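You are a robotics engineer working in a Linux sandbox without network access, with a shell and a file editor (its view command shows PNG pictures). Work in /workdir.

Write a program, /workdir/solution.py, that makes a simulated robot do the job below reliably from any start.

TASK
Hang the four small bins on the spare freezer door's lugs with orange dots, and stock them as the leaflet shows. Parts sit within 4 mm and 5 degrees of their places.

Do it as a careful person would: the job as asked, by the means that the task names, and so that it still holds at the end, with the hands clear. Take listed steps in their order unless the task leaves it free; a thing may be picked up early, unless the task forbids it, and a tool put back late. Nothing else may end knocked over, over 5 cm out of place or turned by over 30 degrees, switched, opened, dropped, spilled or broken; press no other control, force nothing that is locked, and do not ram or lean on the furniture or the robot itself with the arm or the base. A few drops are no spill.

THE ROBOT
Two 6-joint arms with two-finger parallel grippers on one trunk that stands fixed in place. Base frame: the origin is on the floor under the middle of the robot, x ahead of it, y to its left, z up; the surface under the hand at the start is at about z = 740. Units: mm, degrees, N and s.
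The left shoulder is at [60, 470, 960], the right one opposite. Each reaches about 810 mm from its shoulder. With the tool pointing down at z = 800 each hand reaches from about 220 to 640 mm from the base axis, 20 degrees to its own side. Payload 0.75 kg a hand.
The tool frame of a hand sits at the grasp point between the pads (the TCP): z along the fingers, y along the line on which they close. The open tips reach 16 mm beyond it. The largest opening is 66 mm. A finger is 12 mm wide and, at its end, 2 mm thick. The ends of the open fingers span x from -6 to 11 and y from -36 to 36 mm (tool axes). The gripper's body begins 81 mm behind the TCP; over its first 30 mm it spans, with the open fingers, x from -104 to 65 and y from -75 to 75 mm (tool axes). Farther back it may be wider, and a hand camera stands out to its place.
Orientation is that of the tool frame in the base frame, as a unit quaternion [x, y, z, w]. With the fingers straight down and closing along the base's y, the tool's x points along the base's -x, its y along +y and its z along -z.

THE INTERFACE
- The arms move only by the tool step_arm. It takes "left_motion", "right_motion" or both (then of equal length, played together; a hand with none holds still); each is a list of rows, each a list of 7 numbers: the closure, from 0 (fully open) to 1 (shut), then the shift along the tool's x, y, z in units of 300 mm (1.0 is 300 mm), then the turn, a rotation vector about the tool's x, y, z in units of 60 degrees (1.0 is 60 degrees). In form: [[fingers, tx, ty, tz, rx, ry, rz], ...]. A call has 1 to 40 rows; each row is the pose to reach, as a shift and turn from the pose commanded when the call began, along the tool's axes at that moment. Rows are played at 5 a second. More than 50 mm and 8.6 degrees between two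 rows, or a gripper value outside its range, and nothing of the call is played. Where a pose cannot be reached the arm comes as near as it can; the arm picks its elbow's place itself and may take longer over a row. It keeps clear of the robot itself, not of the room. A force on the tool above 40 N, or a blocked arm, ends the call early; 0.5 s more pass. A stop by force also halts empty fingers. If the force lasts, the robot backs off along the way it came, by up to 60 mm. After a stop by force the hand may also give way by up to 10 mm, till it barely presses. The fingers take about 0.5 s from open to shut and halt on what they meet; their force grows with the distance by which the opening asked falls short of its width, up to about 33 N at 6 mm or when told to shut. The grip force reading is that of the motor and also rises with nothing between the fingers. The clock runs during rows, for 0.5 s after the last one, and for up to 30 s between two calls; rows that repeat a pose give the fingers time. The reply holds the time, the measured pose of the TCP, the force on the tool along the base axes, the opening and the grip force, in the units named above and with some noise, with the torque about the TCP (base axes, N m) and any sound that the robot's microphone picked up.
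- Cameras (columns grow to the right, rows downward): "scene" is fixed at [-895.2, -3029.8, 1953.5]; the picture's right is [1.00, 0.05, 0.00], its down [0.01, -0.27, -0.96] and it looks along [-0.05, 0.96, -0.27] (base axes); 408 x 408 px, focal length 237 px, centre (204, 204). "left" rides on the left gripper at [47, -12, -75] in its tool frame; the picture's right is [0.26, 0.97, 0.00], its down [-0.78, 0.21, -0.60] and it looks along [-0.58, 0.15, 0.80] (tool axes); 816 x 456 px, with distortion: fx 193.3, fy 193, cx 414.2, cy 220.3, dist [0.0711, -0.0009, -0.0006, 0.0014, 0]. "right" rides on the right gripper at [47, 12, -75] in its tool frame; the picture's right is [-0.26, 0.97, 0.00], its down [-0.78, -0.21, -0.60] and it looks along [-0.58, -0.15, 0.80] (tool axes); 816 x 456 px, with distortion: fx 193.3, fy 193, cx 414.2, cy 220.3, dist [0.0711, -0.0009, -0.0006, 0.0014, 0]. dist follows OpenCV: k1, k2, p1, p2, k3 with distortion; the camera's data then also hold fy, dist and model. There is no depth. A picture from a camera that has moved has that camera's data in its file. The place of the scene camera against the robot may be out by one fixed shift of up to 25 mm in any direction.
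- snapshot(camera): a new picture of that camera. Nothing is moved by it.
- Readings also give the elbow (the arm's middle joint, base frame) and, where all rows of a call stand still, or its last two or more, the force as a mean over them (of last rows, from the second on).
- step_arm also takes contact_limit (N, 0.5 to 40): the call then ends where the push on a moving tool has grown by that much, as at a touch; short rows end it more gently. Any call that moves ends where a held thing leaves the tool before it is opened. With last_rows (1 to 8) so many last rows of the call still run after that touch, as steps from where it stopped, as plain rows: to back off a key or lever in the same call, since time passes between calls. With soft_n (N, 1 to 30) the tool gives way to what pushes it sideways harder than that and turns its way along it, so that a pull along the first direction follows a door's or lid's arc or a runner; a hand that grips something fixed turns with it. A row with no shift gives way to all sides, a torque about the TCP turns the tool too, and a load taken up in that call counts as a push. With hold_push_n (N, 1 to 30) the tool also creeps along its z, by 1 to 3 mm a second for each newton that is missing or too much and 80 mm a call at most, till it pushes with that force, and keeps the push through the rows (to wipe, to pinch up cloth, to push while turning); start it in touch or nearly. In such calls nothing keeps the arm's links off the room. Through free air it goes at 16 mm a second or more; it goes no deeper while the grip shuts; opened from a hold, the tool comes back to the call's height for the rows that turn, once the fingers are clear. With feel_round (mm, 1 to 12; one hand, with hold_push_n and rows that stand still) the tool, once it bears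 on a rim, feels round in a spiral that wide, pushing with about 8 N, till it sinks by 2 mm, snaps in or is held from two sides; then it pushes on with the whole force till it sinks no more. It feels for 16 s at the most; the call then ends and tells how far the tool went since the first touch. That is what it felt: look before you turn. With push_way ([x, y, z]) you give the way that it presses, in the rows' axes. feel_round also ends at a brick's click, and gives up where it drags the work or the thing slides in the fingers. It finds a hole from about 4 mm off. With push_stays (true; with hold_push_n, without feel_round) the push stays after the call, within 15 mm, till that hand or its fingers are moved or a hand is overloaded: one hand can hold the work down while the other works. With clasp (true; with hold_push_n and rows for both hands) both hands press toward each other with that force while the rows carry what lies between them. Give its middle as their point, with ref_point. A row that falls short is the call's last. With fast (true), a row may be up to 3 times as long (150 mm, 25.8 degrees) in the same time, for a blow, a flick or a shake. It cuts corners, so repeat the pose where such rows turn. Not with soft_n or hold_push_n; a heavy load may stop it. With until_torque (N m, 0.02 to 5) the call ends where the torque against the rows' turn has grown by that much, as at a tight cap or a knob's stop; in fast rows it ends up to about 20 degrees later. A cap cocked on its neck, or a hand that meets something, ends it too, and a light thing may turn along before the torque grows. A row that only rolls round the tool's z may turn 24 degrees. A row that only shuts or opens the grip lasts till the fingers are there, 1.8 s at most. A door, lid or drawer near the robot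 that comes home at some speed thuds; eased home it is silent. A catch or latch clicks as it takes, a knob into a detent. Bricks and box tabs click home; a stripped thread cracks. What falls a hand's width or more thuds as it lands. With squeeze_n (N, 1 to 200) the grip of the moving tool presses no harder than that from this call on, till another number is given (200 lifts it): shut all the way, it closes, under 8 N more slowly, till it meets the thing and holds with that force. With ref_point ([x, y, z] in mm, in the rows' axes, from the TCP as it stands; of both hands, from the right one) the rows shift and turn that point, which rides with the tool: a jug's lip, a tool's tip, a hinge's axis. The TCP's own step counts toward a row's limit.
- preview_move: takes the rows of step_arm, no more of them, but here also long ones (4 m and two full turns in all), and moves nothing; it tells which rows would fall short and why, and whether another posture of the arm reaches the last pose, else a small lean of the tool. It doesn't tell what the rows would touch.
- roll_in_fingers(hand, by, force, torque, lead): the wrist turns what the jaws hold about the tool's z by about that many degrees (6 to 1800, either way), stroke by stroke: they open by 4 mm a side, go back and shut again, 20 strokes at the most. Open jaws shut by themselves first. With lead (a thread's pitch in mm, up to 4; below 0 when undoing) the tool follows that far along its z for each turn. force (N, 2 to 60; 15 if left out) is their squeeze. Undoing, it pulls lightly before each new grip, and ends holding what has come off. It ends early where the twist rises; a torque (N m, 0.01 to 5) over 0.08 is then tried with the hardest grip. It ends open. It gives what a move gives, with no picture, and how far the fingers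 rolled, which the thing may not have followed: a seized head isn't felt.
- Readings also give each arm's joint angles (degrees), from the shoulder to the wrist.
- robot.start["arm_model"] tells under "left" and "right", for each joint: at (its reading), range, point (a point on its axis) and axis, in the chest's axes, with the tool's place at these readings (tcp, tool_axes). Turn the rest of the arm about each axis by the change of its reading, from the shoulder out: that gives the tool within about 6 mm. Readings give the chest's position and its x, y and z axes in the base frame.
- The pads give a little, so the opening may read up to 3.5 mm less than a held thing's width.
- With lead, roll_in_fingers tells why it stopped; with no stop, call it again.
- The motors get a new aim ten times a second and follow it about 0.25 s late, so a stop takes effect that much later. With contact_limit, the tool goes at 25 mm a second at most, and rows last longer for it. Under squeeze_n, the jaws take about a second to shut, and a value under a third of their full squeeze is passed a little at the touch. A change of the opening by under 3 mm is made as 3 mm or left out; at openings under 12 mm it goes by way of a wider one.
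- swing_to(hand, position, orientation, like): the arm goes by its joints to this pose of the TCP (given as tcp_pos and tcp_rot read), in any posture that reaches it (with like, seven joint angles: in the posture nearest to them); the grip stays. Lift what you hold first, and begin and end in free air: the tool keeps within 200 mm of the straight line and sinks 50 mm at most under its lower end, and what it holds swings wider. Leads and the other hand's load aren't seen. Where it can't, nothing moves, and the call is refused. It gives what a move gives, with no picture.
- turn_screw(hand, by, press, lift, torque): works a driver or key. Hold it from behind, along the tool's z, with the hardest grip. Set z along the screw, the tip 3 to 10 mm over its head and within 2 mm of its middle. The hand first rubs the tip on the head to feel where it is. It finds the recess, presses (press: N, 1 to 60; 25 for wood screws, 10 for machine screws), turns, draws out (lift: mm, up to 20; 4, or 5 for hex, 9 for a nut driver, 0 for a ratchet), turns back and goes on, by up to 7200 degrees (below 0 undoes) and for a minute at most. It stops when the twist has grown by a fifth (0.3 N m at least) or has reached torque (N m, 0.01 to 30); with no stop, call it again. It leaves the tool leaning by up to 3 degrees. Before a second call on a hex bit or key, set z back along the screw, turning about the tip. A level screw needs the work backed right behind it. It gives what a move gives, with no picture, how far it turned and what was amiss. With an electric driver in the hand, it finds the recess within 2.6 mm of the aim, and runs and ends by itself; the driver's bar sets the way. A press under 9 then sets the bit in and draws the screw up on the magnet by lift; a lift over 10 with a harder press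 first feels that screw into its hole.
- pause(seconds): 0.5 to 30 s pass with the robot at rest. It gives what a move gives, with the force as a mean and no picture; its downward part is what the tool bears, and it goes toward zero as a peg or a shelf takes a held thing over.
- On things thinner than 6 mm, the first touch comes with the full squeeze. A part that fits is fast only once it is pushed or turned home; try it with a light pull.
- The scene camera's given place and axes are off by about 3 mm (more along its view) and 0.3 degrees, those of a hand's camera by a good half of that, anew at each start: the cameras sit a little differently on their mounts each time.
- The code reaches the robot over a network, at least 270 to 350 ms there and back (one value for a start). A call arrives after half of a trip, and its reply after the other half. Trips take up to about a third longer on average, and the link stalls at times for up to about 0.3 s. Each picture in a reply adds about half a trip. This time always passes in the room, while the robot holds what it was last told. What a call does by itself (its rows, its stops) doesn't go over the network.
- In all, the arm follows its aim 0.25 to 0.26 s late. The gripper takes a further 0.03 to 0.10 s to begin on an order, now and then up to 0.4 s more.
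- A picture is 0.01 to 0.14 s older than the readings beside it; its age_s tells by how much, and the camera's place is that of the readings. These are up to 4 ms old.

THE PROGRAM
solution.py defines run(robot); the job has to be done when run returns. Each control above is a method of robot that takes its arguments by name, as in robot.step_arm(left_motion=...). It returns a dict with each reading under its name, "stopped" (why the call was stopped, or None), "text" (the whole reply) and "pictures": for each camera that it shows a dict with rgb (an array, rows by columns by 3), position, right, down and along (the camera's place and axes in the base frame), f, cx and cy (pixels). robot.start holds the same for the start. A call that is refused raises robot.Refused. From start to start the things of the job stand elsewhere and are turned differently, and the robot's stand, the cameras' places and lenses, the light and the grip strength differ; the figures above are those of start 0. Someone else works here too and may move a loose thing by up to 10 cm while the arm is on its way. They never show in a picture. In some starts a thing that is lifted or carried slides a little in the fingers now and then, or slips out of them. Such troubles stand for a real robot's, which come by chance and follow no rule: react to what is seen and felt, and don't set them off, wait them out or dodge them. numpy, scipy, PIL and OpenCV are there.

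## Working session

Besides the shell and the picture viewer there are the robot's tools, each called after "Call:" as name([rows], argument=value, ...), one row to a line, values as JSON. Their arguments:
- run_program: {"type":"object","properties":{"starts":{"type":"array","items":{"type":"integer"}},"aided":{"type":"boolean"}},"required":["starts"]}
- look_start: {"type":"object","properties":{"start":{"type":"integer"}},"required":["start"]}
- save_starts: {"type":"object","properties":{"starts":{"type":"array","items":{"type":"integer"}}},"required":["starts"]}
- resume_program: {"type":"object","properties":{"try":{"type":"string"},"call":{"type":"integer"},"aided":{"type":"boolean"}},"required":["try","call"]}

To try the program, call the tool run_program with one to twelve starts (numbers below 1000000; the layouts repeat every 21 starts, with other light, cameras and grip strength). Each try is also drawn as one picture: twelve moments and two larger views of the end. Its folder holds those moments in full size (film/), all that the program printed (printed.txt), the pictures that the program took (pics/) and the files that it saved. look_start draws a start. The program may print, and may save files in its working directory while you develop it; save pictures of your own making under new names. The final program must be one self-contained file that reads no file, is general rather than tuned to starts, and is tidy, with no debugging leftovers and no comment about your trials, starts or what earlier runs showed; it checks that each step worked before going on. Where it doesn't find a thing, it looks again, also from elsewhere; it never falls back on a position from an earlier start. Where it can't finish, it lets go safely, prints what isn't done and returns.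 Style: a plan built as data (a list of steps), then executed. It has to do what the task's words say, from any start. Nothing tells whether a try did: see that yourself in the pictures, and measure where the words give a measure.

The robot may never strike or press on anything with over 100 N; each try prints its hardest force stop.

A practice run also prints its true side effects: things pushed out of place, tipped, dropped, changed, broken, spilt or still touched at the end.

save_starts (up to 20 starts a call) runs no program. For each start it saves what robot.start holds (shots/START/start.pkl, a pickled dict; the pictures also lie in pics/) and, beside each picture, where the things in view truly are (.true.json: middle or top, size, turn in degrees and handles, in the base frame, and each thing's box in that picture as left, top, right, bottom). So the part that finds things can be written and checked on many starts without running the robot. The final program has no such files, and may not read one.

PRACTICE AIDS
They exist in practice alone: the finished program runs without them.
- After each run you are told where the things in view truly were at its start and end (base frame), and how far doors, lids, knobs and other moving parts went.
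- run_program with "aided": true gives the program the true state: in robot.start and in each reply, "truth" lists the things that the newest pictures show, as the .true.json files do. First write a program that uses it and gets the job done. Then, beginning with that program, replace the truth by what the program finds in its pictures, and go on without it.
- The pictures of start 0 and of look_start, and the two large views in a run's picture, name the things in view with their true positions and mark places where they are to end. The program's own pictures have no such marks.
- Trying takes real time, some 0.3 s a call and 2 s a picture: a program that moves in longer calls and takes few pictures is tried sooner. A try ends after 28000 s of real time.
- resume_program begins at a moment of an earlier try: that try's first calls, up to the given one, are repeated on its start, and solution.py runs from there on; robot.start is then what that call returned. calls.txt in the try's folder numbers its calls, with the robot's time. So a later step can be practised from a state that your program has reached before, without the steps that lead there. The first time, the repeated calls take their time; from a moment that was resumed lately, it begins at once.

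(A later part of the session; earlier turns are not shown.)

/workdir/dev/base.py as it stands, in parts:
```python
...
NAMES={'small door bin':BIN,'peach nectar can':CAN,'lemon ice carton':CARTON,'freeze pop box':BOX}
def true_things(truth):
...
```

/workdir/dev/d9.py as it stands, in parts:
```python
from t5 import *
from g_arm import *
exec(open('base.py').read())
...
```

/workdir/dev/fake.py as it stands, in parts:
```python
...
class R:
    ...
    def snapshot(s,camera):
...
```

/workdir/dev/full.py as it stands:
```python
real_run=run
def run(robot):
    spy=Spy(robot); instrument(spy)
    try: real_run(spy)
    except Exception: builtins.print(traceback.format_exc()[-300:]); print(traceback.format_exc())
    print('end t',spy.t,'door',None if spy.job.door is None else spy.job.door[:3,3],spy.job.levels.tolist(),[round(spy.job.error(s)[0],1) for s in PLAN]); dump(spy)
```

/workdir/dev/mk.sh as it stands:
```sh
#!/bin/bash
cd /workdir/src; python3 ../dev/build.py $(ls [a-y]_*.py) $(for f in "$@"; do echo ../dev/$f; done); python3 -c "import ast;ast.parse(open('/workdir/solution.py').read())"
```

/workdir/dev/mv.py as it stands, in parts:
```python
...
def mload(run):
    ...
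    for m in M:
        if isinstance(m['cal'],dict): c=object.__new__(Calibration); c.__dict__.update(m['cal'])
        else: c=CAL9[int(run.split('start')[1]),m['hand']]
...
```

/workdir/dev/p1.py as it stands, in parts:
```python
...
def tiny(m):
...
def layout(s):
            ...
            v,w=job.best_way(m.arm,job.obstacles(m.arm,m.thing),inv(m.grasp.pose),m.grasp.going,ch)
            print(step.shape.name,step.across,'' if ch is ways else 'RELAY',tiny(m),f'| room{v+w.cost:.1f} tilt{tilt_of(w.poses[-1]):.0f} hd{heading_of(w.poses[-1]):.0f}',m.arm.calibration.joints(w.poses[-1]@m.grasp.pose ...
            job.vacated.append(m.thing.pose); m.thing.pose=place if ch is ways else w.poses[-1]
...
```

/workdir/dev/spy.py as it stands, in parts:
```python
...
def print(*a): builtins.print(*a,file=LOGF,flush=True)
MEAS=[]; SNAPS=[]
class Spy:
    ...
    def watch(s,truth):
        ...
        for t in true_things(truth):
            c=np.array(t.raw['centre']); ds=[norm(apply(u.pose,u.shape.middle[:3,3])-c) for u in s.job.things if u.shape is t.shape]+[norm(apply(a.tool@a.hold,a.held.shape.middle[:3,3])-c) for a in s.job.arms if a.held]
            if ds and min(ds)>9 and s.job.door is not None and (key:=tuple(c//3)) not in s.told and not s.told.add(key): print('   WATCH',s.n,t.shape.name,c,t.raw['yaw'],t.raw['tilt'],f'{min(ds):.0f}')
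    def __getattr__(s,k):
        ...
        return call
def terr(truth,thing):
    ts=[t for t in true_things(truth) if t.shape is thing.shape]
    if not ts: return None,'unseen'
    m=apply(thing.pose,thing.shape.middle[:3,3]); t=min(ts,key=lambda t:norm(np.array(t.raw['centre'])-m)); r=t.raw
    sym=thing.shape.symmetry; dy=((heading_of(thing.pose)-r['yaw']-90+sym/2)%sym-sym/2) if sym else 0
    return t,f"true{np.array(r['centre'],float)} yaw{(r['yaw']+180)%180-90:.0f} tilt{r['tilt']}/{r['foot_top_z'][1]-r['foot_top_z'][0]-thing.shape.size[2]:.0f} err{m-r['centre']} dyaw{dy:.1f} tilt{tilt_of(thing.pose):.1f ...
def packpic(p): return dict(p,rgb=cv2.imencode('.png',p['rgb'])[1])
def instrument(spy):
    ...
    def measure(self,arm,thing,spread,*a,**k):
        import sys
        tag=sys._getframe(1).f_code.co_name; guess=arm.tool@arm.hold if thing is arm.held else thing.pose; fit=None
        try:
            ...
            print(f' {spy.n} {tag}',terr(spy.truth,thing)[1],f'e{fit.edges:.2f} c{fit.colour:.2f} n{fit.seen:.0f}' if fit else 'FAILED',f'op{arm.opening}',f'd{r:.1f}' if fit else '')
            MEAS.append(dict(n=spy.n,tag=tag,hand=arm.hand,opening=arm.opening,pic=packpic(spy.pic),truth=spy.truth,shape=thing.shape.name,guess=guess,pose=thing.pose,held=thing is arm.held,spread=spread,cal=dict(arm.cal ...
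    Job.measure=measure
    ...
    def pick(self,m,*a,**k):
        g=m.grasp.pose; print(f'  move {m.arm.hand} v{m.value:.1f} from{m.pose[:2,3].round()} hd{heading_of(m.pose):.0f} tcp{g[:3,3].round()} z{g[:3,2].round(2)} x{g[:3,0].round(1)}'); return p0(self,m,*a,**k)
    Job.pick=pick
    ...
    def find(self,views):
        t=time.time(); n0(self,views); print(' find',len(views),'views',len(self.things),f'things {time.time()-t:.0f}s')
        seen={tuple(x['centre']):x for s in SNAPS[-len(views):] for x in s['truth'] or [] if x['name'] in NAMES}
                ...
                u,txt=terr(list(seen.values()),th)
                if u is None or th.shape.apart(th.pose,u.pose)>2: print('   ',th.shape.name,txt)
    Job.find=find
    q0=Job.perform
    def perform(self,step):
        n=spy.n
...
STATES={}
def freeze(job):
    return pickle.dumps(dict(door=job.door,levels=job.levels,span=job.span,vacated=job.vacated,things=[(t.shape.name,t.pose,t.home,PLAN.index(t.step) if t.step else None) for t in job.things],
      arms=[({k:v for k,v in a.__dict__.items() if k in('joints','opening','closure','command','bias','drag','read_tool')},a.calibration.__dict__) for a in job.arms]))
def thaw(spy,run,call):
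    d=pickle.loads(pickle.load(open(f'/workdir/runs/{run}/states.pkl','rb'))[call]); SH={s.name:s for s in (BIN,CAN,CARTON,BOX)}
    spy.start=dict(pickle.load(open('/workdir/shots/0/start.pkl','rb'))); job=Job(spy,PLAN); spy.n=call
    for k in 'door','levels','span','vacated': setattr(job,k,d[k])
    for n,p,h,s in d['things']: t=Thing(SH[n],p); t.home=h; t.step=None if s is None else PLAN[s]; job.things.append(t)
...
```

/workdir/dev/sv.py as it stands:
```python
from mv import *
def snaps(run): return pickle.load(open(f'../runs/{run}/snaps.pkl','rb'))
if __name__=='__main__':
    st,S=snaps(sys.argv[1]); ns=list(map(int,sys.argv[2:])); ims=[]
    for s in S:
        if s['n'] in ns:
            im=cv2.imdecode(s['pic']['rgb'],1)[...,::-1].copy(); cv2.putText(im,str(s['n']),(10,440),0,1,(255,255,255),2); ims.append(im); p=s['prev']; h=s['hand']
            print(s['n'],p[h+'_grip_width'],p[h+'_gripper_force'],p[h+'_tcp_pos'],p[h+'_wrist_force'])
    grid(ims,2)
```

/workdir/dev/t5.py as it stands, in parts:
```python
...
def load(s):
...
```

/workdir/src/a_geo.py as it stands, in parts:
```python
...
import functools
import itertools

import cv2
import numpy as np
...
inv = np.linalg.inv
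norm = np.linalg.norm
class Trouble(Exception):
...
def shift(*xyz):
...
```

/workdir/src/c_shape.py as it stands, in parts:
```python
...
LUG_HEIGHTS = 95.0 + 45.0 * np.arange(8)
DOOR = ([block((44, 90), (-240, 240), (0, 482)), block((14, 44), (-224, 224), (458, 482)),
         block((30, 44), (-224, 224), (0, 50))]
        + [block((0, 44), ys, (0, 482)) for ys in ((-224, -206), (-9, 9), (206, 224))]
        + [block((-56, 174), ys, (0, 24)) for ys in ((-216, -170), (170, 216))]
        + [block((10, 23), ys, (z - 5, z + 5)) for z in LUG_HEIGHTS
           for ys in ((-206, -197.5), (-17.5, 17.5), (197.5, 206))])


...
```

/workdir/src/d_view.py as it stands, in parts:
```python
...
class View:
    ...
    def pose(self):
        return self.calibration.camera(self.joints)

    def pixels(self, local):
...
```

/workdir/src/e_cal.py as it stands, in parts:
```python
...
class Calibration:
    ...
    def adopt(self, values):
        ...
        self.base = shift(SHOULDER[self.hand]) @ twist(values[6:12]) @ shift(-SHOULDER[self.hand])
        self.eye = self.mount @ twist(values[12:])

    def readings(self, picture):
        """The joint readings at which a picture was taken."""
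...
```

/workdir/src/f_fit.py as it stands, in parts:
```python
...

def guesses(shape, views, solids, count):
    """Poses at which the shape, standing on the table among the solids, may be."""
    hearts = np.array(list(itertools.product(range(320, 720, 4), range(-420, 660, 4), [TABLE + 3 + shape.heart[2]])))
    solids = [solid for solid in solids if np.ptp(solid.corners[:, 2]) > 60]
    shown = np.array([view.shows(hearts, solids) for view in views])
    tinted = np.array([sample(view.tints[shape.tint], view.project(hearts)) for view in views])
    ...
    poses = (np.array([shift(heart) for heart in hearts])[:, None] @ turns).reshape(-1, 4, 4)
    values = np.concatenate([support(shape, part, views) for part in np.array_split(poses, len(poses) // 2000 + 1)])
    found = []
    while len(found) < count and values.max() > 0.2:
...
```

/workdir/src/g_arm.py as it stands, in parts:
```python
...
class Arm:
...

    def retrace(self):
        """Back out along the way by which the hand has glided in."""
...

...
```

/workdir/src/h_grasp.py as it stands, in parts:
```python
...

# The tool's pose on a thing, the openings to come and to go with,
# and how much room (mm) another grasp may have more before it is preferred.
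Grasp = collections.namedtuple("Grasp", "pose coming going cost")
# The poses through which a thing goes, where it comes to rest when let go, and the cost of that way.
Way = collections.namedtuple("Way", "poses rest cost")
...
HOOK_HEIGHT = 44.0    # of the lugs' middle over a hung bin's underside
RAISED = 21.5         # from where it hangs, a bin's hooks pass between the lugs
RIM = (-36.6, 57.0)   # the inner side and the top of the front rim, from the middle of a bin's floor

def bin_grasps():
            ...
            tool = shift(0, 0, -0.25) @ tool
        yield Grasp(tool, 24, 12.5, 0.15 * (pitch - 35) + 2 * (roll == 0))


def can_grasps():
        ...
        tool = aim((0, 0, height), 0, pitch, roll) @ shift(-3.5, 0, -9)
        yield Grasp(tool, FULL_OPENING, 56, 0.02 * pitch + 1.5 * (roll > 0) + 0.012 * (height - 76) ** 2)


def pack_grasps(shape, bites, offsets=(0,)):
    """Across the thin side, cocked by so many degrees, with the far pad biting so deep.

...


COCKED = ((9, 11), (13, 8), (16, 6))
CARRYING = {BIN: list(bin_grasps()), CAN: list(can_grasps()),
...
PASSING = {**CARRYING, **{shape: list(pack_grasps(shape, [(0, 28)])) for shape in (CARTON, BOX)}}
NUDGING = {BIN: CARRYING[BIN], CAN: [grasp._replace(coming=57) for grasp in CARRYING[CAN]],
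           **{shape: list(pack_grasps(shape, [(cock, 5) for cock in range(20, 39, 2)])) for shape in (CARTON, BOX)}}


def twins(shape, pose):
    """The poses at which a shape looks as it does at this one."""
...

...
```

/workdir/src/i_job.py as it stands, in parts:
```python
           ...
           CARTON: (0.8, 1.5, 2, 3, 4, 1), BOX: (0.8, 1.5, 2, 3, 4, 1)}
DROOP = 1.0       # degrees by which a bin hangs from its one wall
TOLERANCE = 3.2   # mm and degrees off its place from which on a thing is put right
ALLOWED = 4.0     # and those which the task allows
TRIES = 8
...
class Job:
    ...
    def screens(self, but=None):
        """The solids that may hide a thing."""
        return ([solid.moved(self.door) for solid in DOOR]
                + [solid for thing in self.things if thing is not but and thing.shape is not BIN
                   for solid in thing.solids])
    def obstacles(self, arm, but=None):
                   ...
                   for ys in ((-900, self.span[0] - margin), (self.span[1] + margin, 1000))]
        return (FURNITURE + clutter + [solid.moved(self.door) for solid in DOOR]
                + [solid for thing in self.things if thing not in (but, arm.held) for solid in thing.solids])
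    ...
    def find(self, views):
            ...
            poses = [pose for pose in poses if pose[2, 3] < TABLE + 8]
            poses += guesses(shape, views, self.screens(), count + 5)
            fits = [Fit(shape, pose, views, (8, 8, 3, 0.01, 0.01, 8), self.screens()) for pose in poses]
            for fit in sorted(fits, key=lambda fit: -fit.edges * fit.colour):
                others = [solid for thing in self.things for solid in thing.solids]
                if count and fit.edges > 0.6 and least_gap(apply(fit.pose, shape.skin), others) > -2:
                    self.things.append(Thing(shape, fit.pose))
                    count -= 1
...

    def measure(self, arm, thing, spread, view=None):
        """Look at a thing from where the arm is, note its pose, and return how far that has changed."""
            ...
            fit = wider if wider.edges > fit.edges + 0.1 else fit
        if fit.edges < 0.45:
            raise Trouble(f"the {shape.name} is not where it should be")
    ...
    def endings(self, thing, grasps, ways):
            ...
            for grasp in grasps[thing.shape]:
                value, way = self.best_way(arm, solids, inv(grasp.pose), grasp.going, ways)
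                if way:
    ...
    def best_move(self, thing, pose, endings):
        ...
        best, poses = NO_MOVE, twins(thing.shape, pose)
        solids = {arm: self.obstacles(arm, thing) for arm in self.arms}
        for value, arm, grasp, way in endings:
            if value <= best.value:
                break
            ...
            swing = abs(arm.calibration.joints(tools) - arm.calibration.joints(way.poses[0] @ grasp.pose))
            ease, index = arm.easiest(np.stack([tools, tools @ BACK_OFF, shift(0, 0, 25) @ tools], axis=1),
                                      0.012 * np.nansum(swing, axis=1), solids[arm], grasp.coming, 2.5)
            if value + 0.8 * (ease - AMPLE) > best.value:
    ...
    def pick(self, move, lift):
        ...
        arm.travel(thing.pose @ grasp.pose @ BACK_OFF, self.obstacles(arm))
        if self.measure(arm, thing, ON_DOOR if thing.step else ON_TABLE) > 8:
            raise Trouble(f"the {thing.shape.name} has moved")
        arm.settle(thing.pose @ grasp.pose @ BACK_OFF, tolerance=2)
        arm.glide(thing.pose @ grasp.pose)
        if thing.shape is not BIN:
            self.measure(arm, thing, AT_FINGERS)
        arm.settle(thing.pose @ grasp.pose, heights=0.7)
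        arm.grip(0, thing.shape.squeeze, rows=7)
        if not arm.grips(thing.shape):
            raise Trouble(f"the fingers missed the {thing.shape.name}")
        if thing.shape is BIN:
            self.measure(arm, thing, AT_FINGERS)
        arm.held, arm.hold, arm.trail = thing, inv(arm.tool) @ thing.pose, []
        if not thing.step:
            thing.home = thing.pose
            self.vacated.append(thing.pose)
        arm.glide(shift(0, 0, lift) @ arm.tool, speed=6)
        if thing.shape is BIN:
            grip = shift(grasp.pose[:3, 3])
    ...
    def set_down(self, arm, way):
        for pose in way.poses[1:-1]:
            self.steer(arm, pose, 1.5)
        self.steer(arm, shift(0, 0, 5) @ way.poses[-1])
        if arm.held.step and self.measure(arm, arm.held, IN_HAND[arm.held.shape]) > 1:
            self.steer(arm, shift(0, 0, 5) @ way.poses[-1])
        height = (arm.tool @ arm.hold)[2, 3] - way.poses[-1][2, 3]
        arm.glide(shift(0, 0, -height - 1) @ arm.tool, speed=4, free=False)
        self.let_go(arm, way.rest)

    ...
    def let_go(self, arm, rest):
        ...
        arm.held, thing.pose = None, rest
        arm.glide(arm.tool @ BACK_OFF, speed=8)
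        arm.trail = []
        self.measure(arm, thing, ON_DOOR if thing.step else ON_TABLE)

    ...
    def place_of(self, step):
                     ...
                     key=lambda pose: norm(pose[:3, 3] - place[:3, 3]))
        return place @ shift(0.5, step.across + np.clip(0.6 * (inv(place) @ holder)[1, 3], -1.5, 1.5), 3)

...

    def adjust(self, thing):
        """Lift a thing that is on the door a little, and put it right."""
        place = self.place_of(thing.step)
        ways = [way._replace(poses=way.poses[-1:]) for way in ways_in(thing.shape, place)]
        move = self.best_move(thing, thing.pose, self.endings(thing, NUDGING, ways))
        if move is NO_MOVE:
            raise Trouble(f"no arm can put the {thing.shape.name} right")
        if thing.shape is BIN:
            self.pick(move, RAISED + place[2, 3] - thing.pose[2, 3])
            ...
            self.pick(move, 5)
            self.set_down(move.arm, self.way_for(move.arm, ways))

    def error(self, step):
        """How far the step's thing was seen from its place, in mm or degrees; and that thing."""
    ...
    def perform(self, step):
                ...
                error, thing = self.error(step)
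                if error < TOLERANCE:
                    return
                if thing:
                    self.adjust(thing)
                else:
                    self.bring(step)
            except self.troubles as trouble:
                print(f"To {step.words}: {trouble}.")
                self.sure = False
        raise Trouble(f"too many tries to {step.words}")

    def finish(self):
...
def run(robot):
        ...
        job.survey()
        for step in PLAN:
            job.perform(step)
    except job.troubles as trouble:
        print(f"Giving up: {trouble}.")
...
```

```bash
cd /workdir/src; python3 - <<'E'
def sub(f,a,b,n=1):
    t=open(f).read(); assert t.count(a)>=1,(f,a); open(f,'w').write(t.replace(a,b,n))
f='i_job.py'
sub(f,'''                if count and fit.edges > 0.6 and least_gap(apply(fit.pose, shape.skin), others) > -2:
''','''                inner = apply(fit.pose, shape.skin - 1.5 * unit(shape.skin - shape.middle[:3, 3]))
                if count and fit.edges > 0.6 and least_gap(inner, others) > -0.7:
''')
sub(f,'''        arm.held, arm.hold, arm.trail = thing, inv(arm.tool) @ thing.pose, []
''','''        arm.held, arm.hold = thing, inv(arm.tool) @ thing.pose
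''')
sub(f,'''        arm.glide(shift(0, 0, lift) @ arm.tool, speed=6)
''','''        arm.withdraw(shift(0, 0, lift) @ arm.tool, 6)
''')
sub(f,'''        arm.glide(arm.tool @ BACK_OFF, speed=8)
        arm.trail = []
''','''        arm.withdraw(arm.tool @ BACK_OFF, 8)
''')
sub('g_arm.py','''    def retrace(self):''','''    def withdraw(self, goal, speed):
        """Go straight to a goal from which there is no need to back out."""
        try:
            self.glide(goal, speed=speed)
        finally:
            self.trail = []

    def retrace(self):''')
sub(f,'''        if thing.shape is not BIN:
            self.measure(arm, thing, AT_FINGERS)
''','''        if thing.shape is not BIN:
            with contextlib.suppress(Trouble):
                self.measure(arm, thing, AT_FINGERS)
''')
sub(f,'''        for pose in way.poses[1:-1]:
            self.steer(arm, pose, 1.5)
        self.steer(arm, shift(0, 0, 5) @ way.poses[-1])
        if arm.held.step and self.measure(arm, arm.held, IN_HAND[arm.held.shape]) > 1:
            self.steer(arm, shift(0, 0, 5) @ way.poses[-1])
        height = (arm.tool @ arm.hold)[2, 3] - way.poses[-1][2, 3]
        arm.glide(shift(0, 0, -height - 1) @ arm.tool, speed=4, free=False)
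''','''        for pose in way.poses[1:-1] + [shift(0, 0, 6) @ way.poses[-1]]:
            self.steer(arm, pose, 1.5)
        if arm.held.step:
            self.measure(arm, arm.held, IN_HAND[arm.held.shape])
        self.steer(arm, way.poses[-1], 0.9, speed=4)
''')
sub(f,'[1, 3], -1.5, 1.5), 3)','[1, 3], -1.5, 1.5), FLOOR)')
sub('h_grasp.py','RAISED = 21.5 ','FLOOR = 5.0           # of the goods over that underside\nRAISED = 21.5 ')
sub('h_grasp.py','RIM = (-36.6, 57.0)','RIM = (-36.6, 55.5)')
sub('h_grasp.py','[grasp._replace(coming=57) for grasp in CARRYING[CAN]]','[grasp._replace(coming=57) for grasp in CARRYING[CAN] if grasp.pose[2, 2] < -0.55]')
E
cd ../dev; cat > s1.py <<'E'
# offline find on a run's survey
from sv import *
exec(open('base.py').read())
class Rb: Refused=KeyError
def replay(run):
    st,S=snaps(run); r=Rb(); r.start=st; job=Job(r,PLAN)
    d=pickle.loads(next(iter(pickle.load(open(f'../runs/{run}/states.pkl','rb')).values())))
    job.door,job.levels=d['door'],d['levels']
    for a,(x,c) in zip(job.arms,d['arms']): a.calibration.__dict__.update(c)
    cal={a.hand:a.calibration for a in job.arms}
    V=[View(dict(s['pic'],rgb=cv2.imdecode(s['pic']['rgb'],1)),cal[s['hand']],s['prev'][s['hand']+'_grip_width']) for s in S[:25]]
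    seen={tuple(x['centre']):x for s in S[:25] for x in s['truth'] if x['name'] in NAMES}
    dy=job.door[1,3]-[x for s in S[:25] for x in s['truth'] if x['name']=='spare freezer door'][0]['centre'][1]
    T=true_things(list(seen.values()))
    for t in T: t.pose=shift(0,dy,0)@t.pose
    return job,V,T
def score(job,T): return [round(min([t.shape.apart(t.pose,u.pose) for u in job.things if u.shape is t.shape]+[999]),1) for t in T]
if __name__=='__main__':
    for run in sys.argv[1:]:
        job,V,T=replay(run)
        for vs in V,V[9:12]+V[21:]:
            job.things=[]; t=time.time(); job.find(vs); print(run,len(vs),len(job.things),max(score(job,T)),f'{time.time()-t:.1f}s')
E
python3 -m cProfile -o /tmp/prof s1.py 028_start0; python3 -c "
import pstats; pstats.Stats('/tmp/prof').sort_stats('cumtime').print_stats(22)" | cut -c1-140 | tail -24
```

```text
028_start0 25 10 1.0 38.9s
028_start0 7 10 0.9 13.6s
    530/1    0.005    0.000   53.627   53.627 {built-in method builtins.exec}
        1    0.004    0.004   53.627   53.627 s1.py:1(<module>)
        2    0.003    0.002   52.491   26.246 /workdir/dev/../src/i_job.py:105(find)
       60    0.372    0.006   28.640    0.477 /workdir/dev/../src/f_fit.py:56(__init__)
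     9600    2.340    0.000   26.670    0.003 /workdir/dev/../src/f_fit.py:8(edges_near)
        8    0.043    0.005   23.767    2.971 /workdir/dev/../src/f_fit.py:96(guesses)
    12120    1.572    0.000   22.794    0.002 /workdir/dev/../src/d_view.py:108(shows)
      154    1.615    0.010   21.595    0.140 /workdir/dev/../src/f_fit.py:80(support)
    33840    0.098    0.000   14.000    0.000 /workdir/dev/../src/d_view.py:54(project)
   943247   13.033    0.000   13.033    0.000 {method 'reduce' of 'numpy.ufunc' objects}
   356740    6.453    0.000   12.547    0.000 /workdir/dev/../src/b_solid.py:49(hides)
    34140    6.715    0.000    7.832    0.000 /workdir/dev/../src/d_view.py:43(pixels)
    45142    0.254    0.000    4.680    0.000 /workdir/dev/../src/d_view.py:15(sample)
    57952    0.033    0.000    4.287    0.000 /workdir/dev/../src/d_view.py:39(pose)
    57952    0.085    0.000    4.254    0.000 /workdir/dev/../src/e_cal.py:39(camera)
    57952    0.128    0.000    4.170    0.000 /workdir/dev/../src/e_cal.py:36(tool)
   379266    0.148    0.000    4.042    0.000 {method 'max' of 'numpy.ndarray' objects}
    57952    0.046    0.000    4.041    0.000 /workdir/dev/../src/a_geo.py:101(forward)
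    57952    1.157    0.000    3.995    0.000 /workdir/dev/../src/a_geo.py:92(chain)
    99387    3.651    0.000    3.821    0.000 /workdir/dev/../src/a_geo.py:53(apply)
    24601    0.639    0.000    3.252    0.000 /workdir/dev/../src/a_geo.py:59(unit)
```

```bash
cd /workdir/src; python3 - <<'E'
def sub(f,a,b,n=1):
    t=open(f).read(); assert t.count(a)>=1,(f,a); open(f,'w').write(t.replace(a,b,n))
sub('d_view.py','''        return self.calibration.camera(self.joints)
''','''        placed = self.calibration.placed
        if self not in placed:
            placed[self] = self.calibration.camera(self.joints)
        return placed[self]
''')
sub('e_cal.py','''        self.eye = self.mount @ twist(values[12:])
''','''        self.eye = self.mount @ twist(values[12:])
        self.placed = weakref.WeakKeyDictionary()    # the views' poses under these values
''')
sub('a_geo.py','import itertools\n','import itertools\nimport weakref\n')
f='i_job.py'
sub(f,'''        return ([solid.moved(self.door) for solid in DOOR]
                + [solid for thing in self.things if thing is not but and''','''        return ([solid.moved(self.door) for solid in DOOR_BODY]
                + [solid for thing in self.things if thing is not but and''')
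sub(f,'''        return (FURNITURE + clutter + [solid.moved(self.door) for solid in DOOR]''','''        return (FURNITURE + clutter + [solid.moved(self.door) for solid in DOOR_BODY + DOOR_PARTS]''')
sub('c_shape.py','''DOOR = ([block((44, 90), (-240, 240), (0, 482)), block((14, 44), (-224, 224), (458, 482)),
         block((30, 44), (-224, 224), (0, 50))]
        + [block((0, 44), ys, (0, 482)) for ys in ((-224, -206), (-9, 9), (206, 224))]
        + [block((-56, 174), ys, (0, 24)) for ys in ((-216, -170), (170, 216))]
        + [block((10, 23), ys, (z - 5, z + 5)) for z in LUG_HEIGHTS
           for ys in ((-206, -197.5), (-17.5, 17.5), (197.5, 206))])
''','''DOOR_BODY = ([block((44, 90), (-240, 240), (0, 482))]
             + [block((0, 44), ys, (0, 482)) for ys in ((-224, -206), (-9, 9), (206, 224))])
DOOR_PARTS = ([block((14, 44), (-224, 224), (458, 482)), block((30, 44), (-224, 224), (0, 50))]
              + [block((-56, 174), ys, (0, 24)) for ys in ((-216, -170), (170, 216))]
              + [block((10, 23), ys, (z - 5, z + 5)) for z in LUG_HEIGHTS
                 for ys in ((-206, -197.5), (-17.5, 17.5), (197.5, 206))])
''')
sub(f,'''            poses += guesses(shape, views, self.screens(), count + 5)
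            fits = [Fit(shape, pose, views, (8, 8, 3, 0.01, 0.01, 8), self.screens()) for pose in poses]
''','''            poses += guesses(shape, views, self.screens(), count + 5)
            fits = [Fit(shape, pose, best_views(views, apply(pose, shape.coat[:, :3]), self.screens()),
                        (8, 8, 3, 0.01, 0.01, 8), self.screens()) for pose in poses]
''')
sub('f_fit.py','''def guesses(shape''','''def best_views(views, points, solids, count=7):
    """The views that show most of the points, and from nearest."""
    return sorted(views, key=lambda view: -view.shows(points, solids) @ (1 / norm(points - view.pose[:3, 3], axis=1)))[:count]


def guesses(shape''')
sub('f_fit.py','''    solids = [solid for solid in solids if np.ptp(solid.corners[:, 2]) > 60]
''','')
sub('f_fit.py','''    values = np.concatenate([support(shape, part, views) for part in np.array_split(poses, len(poses) // 2000 + 1)])
''','''    values, cells = np.zeros(len(poses)), (poses[:, :2, 3] // 120) @ [1, 100]
    for cell in np.unique(cells):
        part = poses[cells == cell]
        values[cells == cell] = support(shape, part, best_views(views, part[::20, :3, 3] + [0, 0, 50], solids))
''')
E
cd ../dev; cat >> base.py <<'E'
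DOOR=DOOR_BODY+DOOR_PARTS
E
sed -i 's/a.calibration.__dict__.update(c)/a.calibration.__dict__.update(c); a.calibration.adopt(a.calibration.values)/' s1.py spy.py
sed -i "s/c.__dict__.update(m\['cal'\])/c.__dict__.update(m['cal']); c.adopt(c.values)/" mv.py
python3 - <<'E'
t=open('spy.py').read()
t=t.replace("cal=dict(arm.calibration.__dict__)","cal=caldict(arm)").replace(",a.calibration.__dict__) for a in job.arms",",caldict(a)) for a in job.arms")
t=t.replace("def packpic","def caldict(a): return {k:v for k,v in a.calibration.__dict__.items() if k!='placed'}\ndef packpic")
# gauge
t=t.replace("def terr(truth,thing):\n","GAUGE=np.zeros(3)\ndef terr(truth,thing):\n")
t=t.replace("m=apply(thing.pose,thing.shape.middle[:3,3]); t=min","m=apply(thing.pose,thing.shape.middle[:3,3])-GAUGE; t=min")
t=t.replace("c=np.array(t.raw['centre']); ds=","c=np.array(t.raw['centre'])+GAUGE; ds=")
t=t.replace("t.shape.name,c,t.raw['yaw']","t.shape.name,c-GAUGE,t.raw['yaw']")
t=t.replace("        t=time.time(); n0(self,views);","        dd=[x['centre'] for s in SNAPS for x in s['truth'] or [] if x['name']=='spare freezer door']\n        if dd and not GAUGE.any(): GAUGE[:]=self.door[:3,3]-[dd[0][0]-59,dd[0][1],740]; print('gauge',GAUGE,'door',dd[0],'levels',self.levels.tolist())\n        t=time.time(); n0(self,views);")
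t=t.replace("th.shape.apart(th.pose,u.pose)>2","th.shape.apart(th.pose,shift(GAUGE)@u.pose)>2")
t=t.replace("{m.pose[:2,3].round()}","{(m.pose[:3,3]-GAUGE)[:2].round()}")
t=t.replace("    q0=Job.perform\n","""    g0=Arm.grip
    def grip(self,opening,*a,**k):
        import sys
        th=self.held; pk=PEEK and th and th.step and th.shape is not BIN and sys._getframe(1).f_code.co_name=='let_go'
        def show(tag): sn=spy.snapshot(camera=self.hand); u=Thing(th.shape,self.tool@self.hold); print('   ',tag,terr(sn['truth'],u)[1])
        if pk: show('down')
        g0(self,opening,*a,**k)
        if pk: show('open')
    Arm.grip=grip
    q0=Job.perform
""").replace("MEAS=[];","PEEK=True; MEAS=[];")
t=t.replace("def freeze(job):\n    return pickle.dumps(dict(","def freeze(job):\n    return pickle.dumps(dict(gauge=GAUGE,").replace("spy.n=call\n","spy.n=call; GAUGE[:]=d['gauge']\n")
open('spy.py','w').write(t)
E
sed -i 's/^from g_arm import \*/from i_job import */' d9.py; grep -n "DOOR" t2.py t5.py | head -3; python3 s1.py 028_start0 028_start1 028_start3 028_start4
```

```text
Traceback (most recent call last):
  File "/workdir/dev/s1.py", line 22, in <module>
    job.things=[]; t=time.time(); job.find(vs); print(run,len(vs),len(job.things),max(score(job,T)),f'{time.time()-t:.1f}s')
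                                  ~~~~~~~~^^^^
  File "/workdir/dev/../src/i_job.py", line 111, in find
    poses += guesses(shape, views, self.screens(), count + 5)
             ~~~~~~~^^^^^^^^^^^^^^^^^^^^^^^^^^^^^^^^^^^^^^^^^
  File "/workdir/dev/../src/f_fit.py", line 115, in guesses
    values[cells == cell] = support(shape, part, best_views(views, part[::20, :3, 3] + [0, 0, 50], solids))
                                                 ~~~~~~~~~~^^^^^^^^^^^^^^^^^^^^^^^^^^^^^^^^^^^^^^^^^^^^^^^
  File "/workdir/dev/../src/f_fit.py", line 98, in best_views
    return sorted(views, key=lambda view: -view.shows(points, solids) @ (1 / norm(points - view.pose[:3, 3], axis=1)))[:count]
           ~~~~~~^^^^^^^^^^^^^^^^^^^^^^^^^^^^^^^^^^^^^^^^^^^^^^^^^^^^^^^^^^^^^^^^^^^^^^^^^^^^^^^^^^^^^^^^^^^^^^^^^^^^^
  File "/workdir/dev/../src/f_fit.py", line 98, in <lambda>
    return sorted(views, key=lambda view: -view.shows(points, solids) @ (1 / norm(points - view.pose[:3, 3], axis=1)))[:count]
                                          ^^^^^^^^^^^^^^^^^^^^^^^^^^^
TypeError: The numpy boolean negative, the `-` operator, is not supported, use the `~` operator or the logical_not function instead.
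```

```bash
cd /workdir/src; python3 - <<'E'
t=open('f_fit.py').read()
a='''    return sorted(views, key=lambda view: -view.shows(points, solids) @ (1 / norm(points - view.pose[:3, 3], axis=1)))[:count]
'''
b='''    worth = [np.sum(view.shows(points, solids) / norm(points - view.pose[:3, 3], axis=1)) for view in views]
    return [views[k] for k in np.argsort(worth)[-count:]]
'''
assert a in t; open('f_fit.py','w').write(t.replace(a,b))
E
cd ../dev; python3 s1.py 028_start0 028_start1 028_start3 028_start4
```

```text
028_start0 25 10 0.9 12.1s
028_start0 7 10 0.9 10.0s
028_start1 25 10 0.9 11.0s
028_start1 7 10 1.3 9.1s
028_start3 25 10 0.9 10.5s
028_start3 7 10 1.1 8.8s
028_start4 25 10 1.6 12.1s
028_start4 7 10 1.4 9.7s
```

```bash
cd /workdir/src; python3 - <<'E'
def sub(f,a,b,n=1):
    t=open(f).read(); assert t.count(a)>=1,(f,a); open(f,'w').write(t.replace(a,b,n))
f='h_grasp.py'; t=open(f).read()
a=t.index("# The tool's pose on a thing"); b=t.index('# The poses through')
t=t[:a]+'''# The tool's pose on a thing as it is taken and once it is lifted, the openings to come and to go with,
# and how much room (mm) another grasp may have more before it is preferred.
Grasp = collections.namedtuple("Grasp", "pose lifted coming going cost")
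'''+t[b:]
t=t.replace('''        yield Grasp(tool, 24,''','''        drooped = shift(tool[:3, 3]) @ turn("x", -DROOP * side) @ shift(-tool[:3, 3]) @ tool
        yield Grasp(tool, drooped, 24,''')
t=t.replace('Grasp(tool, FULL','Grasp(tool, tool, FULL')
t=t.replace('RIM = (','''DROOP = 1.0           # degrees by which a bin hangs from its one wall
MOST_COCK = 17        # degrees between a pack and the fingers that a shallow grip keeps
RIM = (''')
a=t.index("def pack_grasps"); b=t.index('COCKED =')
t=t[:a]+'''def pack_grip(shape, cock, bite, lean, offset, roll):
    """Tool pose and width across a pack's thin side, cocked by so many degrees, the far pad biting so deep.

    A cocked hand leans back from the pack, which the arms need to reach the door. The shallower
    the bite, the more of that lean the grip keeps.
    """
    depth, _, height = shape.size
    turned = turn("y", 180 - cock) @ turn("x", lean) @ turn("z", roll)
    lowest = min(apply(turned, [(-2, 0, 16), (9, 0, 16)]), key=lambda corner: corner[2])
    below = depth * np.tan(np.radians(cock)) + bite
    across = turn("y", -cock)[:3, 0]
    width = across @ [depth, 0, below]
    return shift([-depth / 2, offset, height - below] + across * width / 2 - lowest) @ turned, width


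def pack_grasps(shape, bites, offsets=(0,)):
    for (cock, bite), lean, offset, roll in itertools.product(bites, range(-60, 61, 5), offsets, (90, -90)):
        tool, width = pack_grip(shape, cock, bite, lean, offset, roll)
        lifted, _ = pack_grip(shape, min(cock, MOST_COCK), bite, lean, offset, roll)
        yield Grasp(tool, lifted, min(width + 20, FULL_OPENING), shape.size[0] + 16,
                    0.02 * abs(lean) + 0.12 * abs(offset) + 0.25 * max(11 - bite, 0) ** 1.5)


'''+t[b:]
t=t.replace("[(cock, 5) for cock in range(20, 39, 2)]))","[(cock, 6) for cock in range(20, 35, 2)], (-10, 0, 10)))\n             ")
open(f,'w').write(t)
f='i_job.py'
sub(f,'''DROOP = 1.0       # degrees by which a bin hangs from its one wall
''','')
sub(f,'''self.best_way(arm, solids, inv(grasp.pose), grasp.going''','''self.best_way(arm, solids, inv(grasp.lifted), grasp.going''')
sub(f,'''        arm.held, arm.hold = thing, inv(arm.tool) @ thing.pose
''','''        arm.held, arm.hold = thing, inv(arm.tool) @ thing.pose @ grasp.pose @ inv(grasp.lifted)
''')
sub(f,'''        if thing.shape is BIN:
            grip = shift(grasp.pose[:3, 3])
            arm.hold = arm.hold @ grip @ turn("x", DROOP * np.sign(grip[1, 3])) @ inv(grip)
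''','')
sub(f,'''spread, view=None):''','''spread, view=None, least=0.45):''')
sub(f,'''        if fit.edges < 0.45:''','''        if fit.edges < least:''')
sub(f,'''        self.measure(arm, thing, ON_DOOR if thing.step else ON_TABLE)

    def clear''','''        view = arm.look()
        self.measure(arm, thing, ON_DOOR if thing.step else ON_TABLE, view)
        for other in self.things:
            if other is not thing and other.step and norm(other.pose[:3, 3] - rest[:3, 3]) < 100:
                with contextlib.suppress(Trouble):
                    self.measure(arm, other, AT_FINGERS, view, least=0.7)

    def clear''')
sub(f,'''    def adjust(self, thing):
        """Lift a thing that is on the door a little, and put it right."""
        place = self.place_of(thing.step)
        ways = [way._replace(poses=way.poses[-1:]) for way in ways_in(thing.shape, place)]
        move = self.best_move(thing, thing.pose, self.endings(thing, NUDGING, ways))
        if move is NO_MOVE:
            raise Trouble(f"no arm can put the {thing.shape.name} right")
''','''    def adjust(self, thing, least):
        """Lift a thing that is on the door a little and put it right, if a move of more than that value can."""
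        place = self.place_of(thing.step)
        ways = [way._replace(poses=way.poses[-1:]) for way in ways_in(thing.shape, place)]
        move = self.best_move(thing, thing.pose, self.endings(thing, NUDGING, ways))
        if move.value <= least:
            return False
''')
sub(f,'''            self.set_down(move.arm, self.way_for(move.arm, ways))
''','''            self.set_down(move.arm, self.way_for(move.arm, ways))
        return True
''')
sub(f,'''                if error < TOLERANCE:
                    return
                if thing:
                    self.adjust(thing)
                else:
                    self.bring(step)
''','''                if not thing:
                    self.bring(step)
                elif error < TOLERANCE or not self.adjust(thing, -8 if error < ALLOWED else -np.inf):
                    break
''')
sub(f,'''        raise Trouble(f"too many tries to {step.words}")
''','''        if self.error(step)[0] > ALLOWED + 2:
            raise Trouble(f"could not {step.words}")
''')
sub(f,'''        for step in PLAN:
            job.perform(step)
''','''        for count, step in enumerate(PLAN):
            job.perform(step)
            for earlier in PLAN[:count]:
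                job.perform(earlier)
''')
E
cd ../dev; sed -i "s/tag=sys._getframe(1).f_code.co_name; guess/tag=sys._getframe(1).f_code.co_name+('-nb' if 'least' in k else ''); guess/" spy.py
cat > p6.py <<'E'
from p1 import *
job=layout(3); B=[t for t in job.things if t.shape is BIN]
for step in PLAN:
    t=[x for x in job.things if x.shape is step.shape and not x.step][0]; t.pose=job.place_of(step); t.step=step
    for dx in (4,):
        t.pose=shift(dx*(t.shape is not BIN),0,0)@job.place_of(step); t0=time.time()
        ways=[w._replace(poses=w.poses[-1:]) for w in ways_in(t.shape,job.place_of(step))]
        m=job.best_move(t,t.pose,job.endings(t,NUDGING,ways)); print(step.words[:30],'none' if m is NO_MOVE else (tiny(m),m.arm.calibration.joints(m.pose@m.grasp.pose).round().tolist()),f'{time.time()-t0:.1f}')
    t.pose=job.place_of(step)
E
python3 p6.py; ./mk.sh base.py spy.py full.py
```

```text
hang the lower left bin none 0.1
hang the lower right bin none 0.1
stand the left can in the lowe ('l v10.9 from[632. 280.] hd35 tcp[-5.  0. 84.] z[ 0.8  0.  -0.6] x[-0.6  0.  -0.8]', [32.0, 44.0, 71.0, -57.0, 58.0, 96.0]) 1.6
stand the middle can in the lo none 2.4
stand the right can in the low none 1.2
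stand the left carton in the l none 11.3
stand the right carton in the  none 9.8
hang the upper left bin none 0.1
hang the upper right bin none 0.0
stand the box in the upper lef none 10.8
```

```bash
cd /workdir/src; python3 - <<'E'
def sub(f,a,b,n=1):
    t=open(f).read(); assert t.count(a)>=1,(f,a); open(f,'w').write(t.replace(a,b,n))
f='h_grasp.py'; t=open(f).read()
a=t.index('NUDGING ='); b=t.index('def twins')
t=t[:a]+'''NUDGING = {BIN: [grasp._replace(coming=grasp.going) for grasp in CARRYING[BIN]],
           CAN: [grasp._replace(coming=grasp.going) for grasp in CARRYING[CAN] if grasp.pose[2, 2] < -0.5],
           **{shape: list(pack_grasps(shape, [(cock, 6) for cock in range(20, 37, 2)])) for shape in (CARTON, BOX)}}


'''+t[b:]
open(f,'w').write(t)
f='i_job.py'
sub(f,'''        solids = {arm: self.obstacles(arm, thing) for arm in self.arms}
''','''        solids = {arm: self.obstacles(arm, thing) for arm in self.arms}
        lift, least = (0, -0.5) if thing.step else (25, 2.5)
''')
sub(f,'shift(0, 0, 25) @ tools], axis=1)','shift(0, 0, lift) @ tools], axis=1)')
sub(f,'grasp.coming, 2.5)','grasp.coming, least)')
E
cd ../dev; python3 p6.py; ./mk.sh base.py spy.py full.py
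```

```text
hang the lower left bin ('l v-8.0 from[628. 223.] hd0 tcp[-18. -87.  61.] z[ 0.6  0.  -0.8] x[0.8 0.  0.6]', [38.0, 47.0, 65.0, -38.0, 41.0, -118.0]) 0.1
hang the lower right bin ('r v-7.4 from[628.   9.] hd0 tcp[-18. -87.  62.] z[ 0.7  0.  -0.7] x[0.7 0.  0.7]', [44.0, 52.0, 50.0, -40.0, 50.0, -118.0]) 0.1
stand the left can in the lowe ('l v11.0 from[632. 280.] hd35 tcp[-5.  0. 84.] z[ 0.8  0.  -0.6] x[-0.6  0.  -0.8]', [32.0, 44.0, 71.0, -57.0, 58.0, 96.0]) 1.6
stand the middle can in the lo ('l v-6.0 from[632. 223.] hd35 tcp[-5.  0. 84.] z[ 0.8  0.  -0.6] x[-0.6  0.  -0.8]', [38.0, 52.0, 59.0, -60.0, 65.0, 98.0]) 2.3
stand the right can in the low ('l v-9.8 from[632. 167.] hd-50 tcp[ -4.   0. 102.] z[ 0.7  0.  -0.7] x[-0.7  0.  -0.7]', [22.0, 40.0, 72.0, 38.0, 32.0, -55.0]) 1.2
stand the left carton in the l ('l v-5.8 from[632.  51.] hd0 tcp[-9. -5. 86.] z[ 0.6 -0.3 -0.8] x[ 0.2  1.  -0.2]', [40.0, 57.0, 32.0, -11.0, 55.0, -52.0]) 4.0
stand the right carton in the  none 3.8
hang the upper left bin ('l v-6.6 from[628. 223.] hd0 tcp[-18.  87.  61.] z[ 0.6  0.  -0.8] x[0.8 0.  0.6]', [21.0, 19.0, 79.0, -19.0, 46.0, -151.0]) 0.1
hang the upper right bin ('l v-9.3 from[628.   9.] hd0 tcp[-19.  87.  64.] z[ 0.8  0.  -0.6] x[0.6 0.  0.8]', [44.0, 41.0, 41.0, -41.0, 60.0, -128.0]) 0.1
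stand the box in the upper lef ('l v3.0 from[632. 223.] hd0 tcp[-8.  1. 91.] z[ 0.6 -0.2 -0.8] x[-0.1 -1.   0.1]', [25.0, 31.0, 51.0, -5.0, 63.0, 113.0]) 3.7
```

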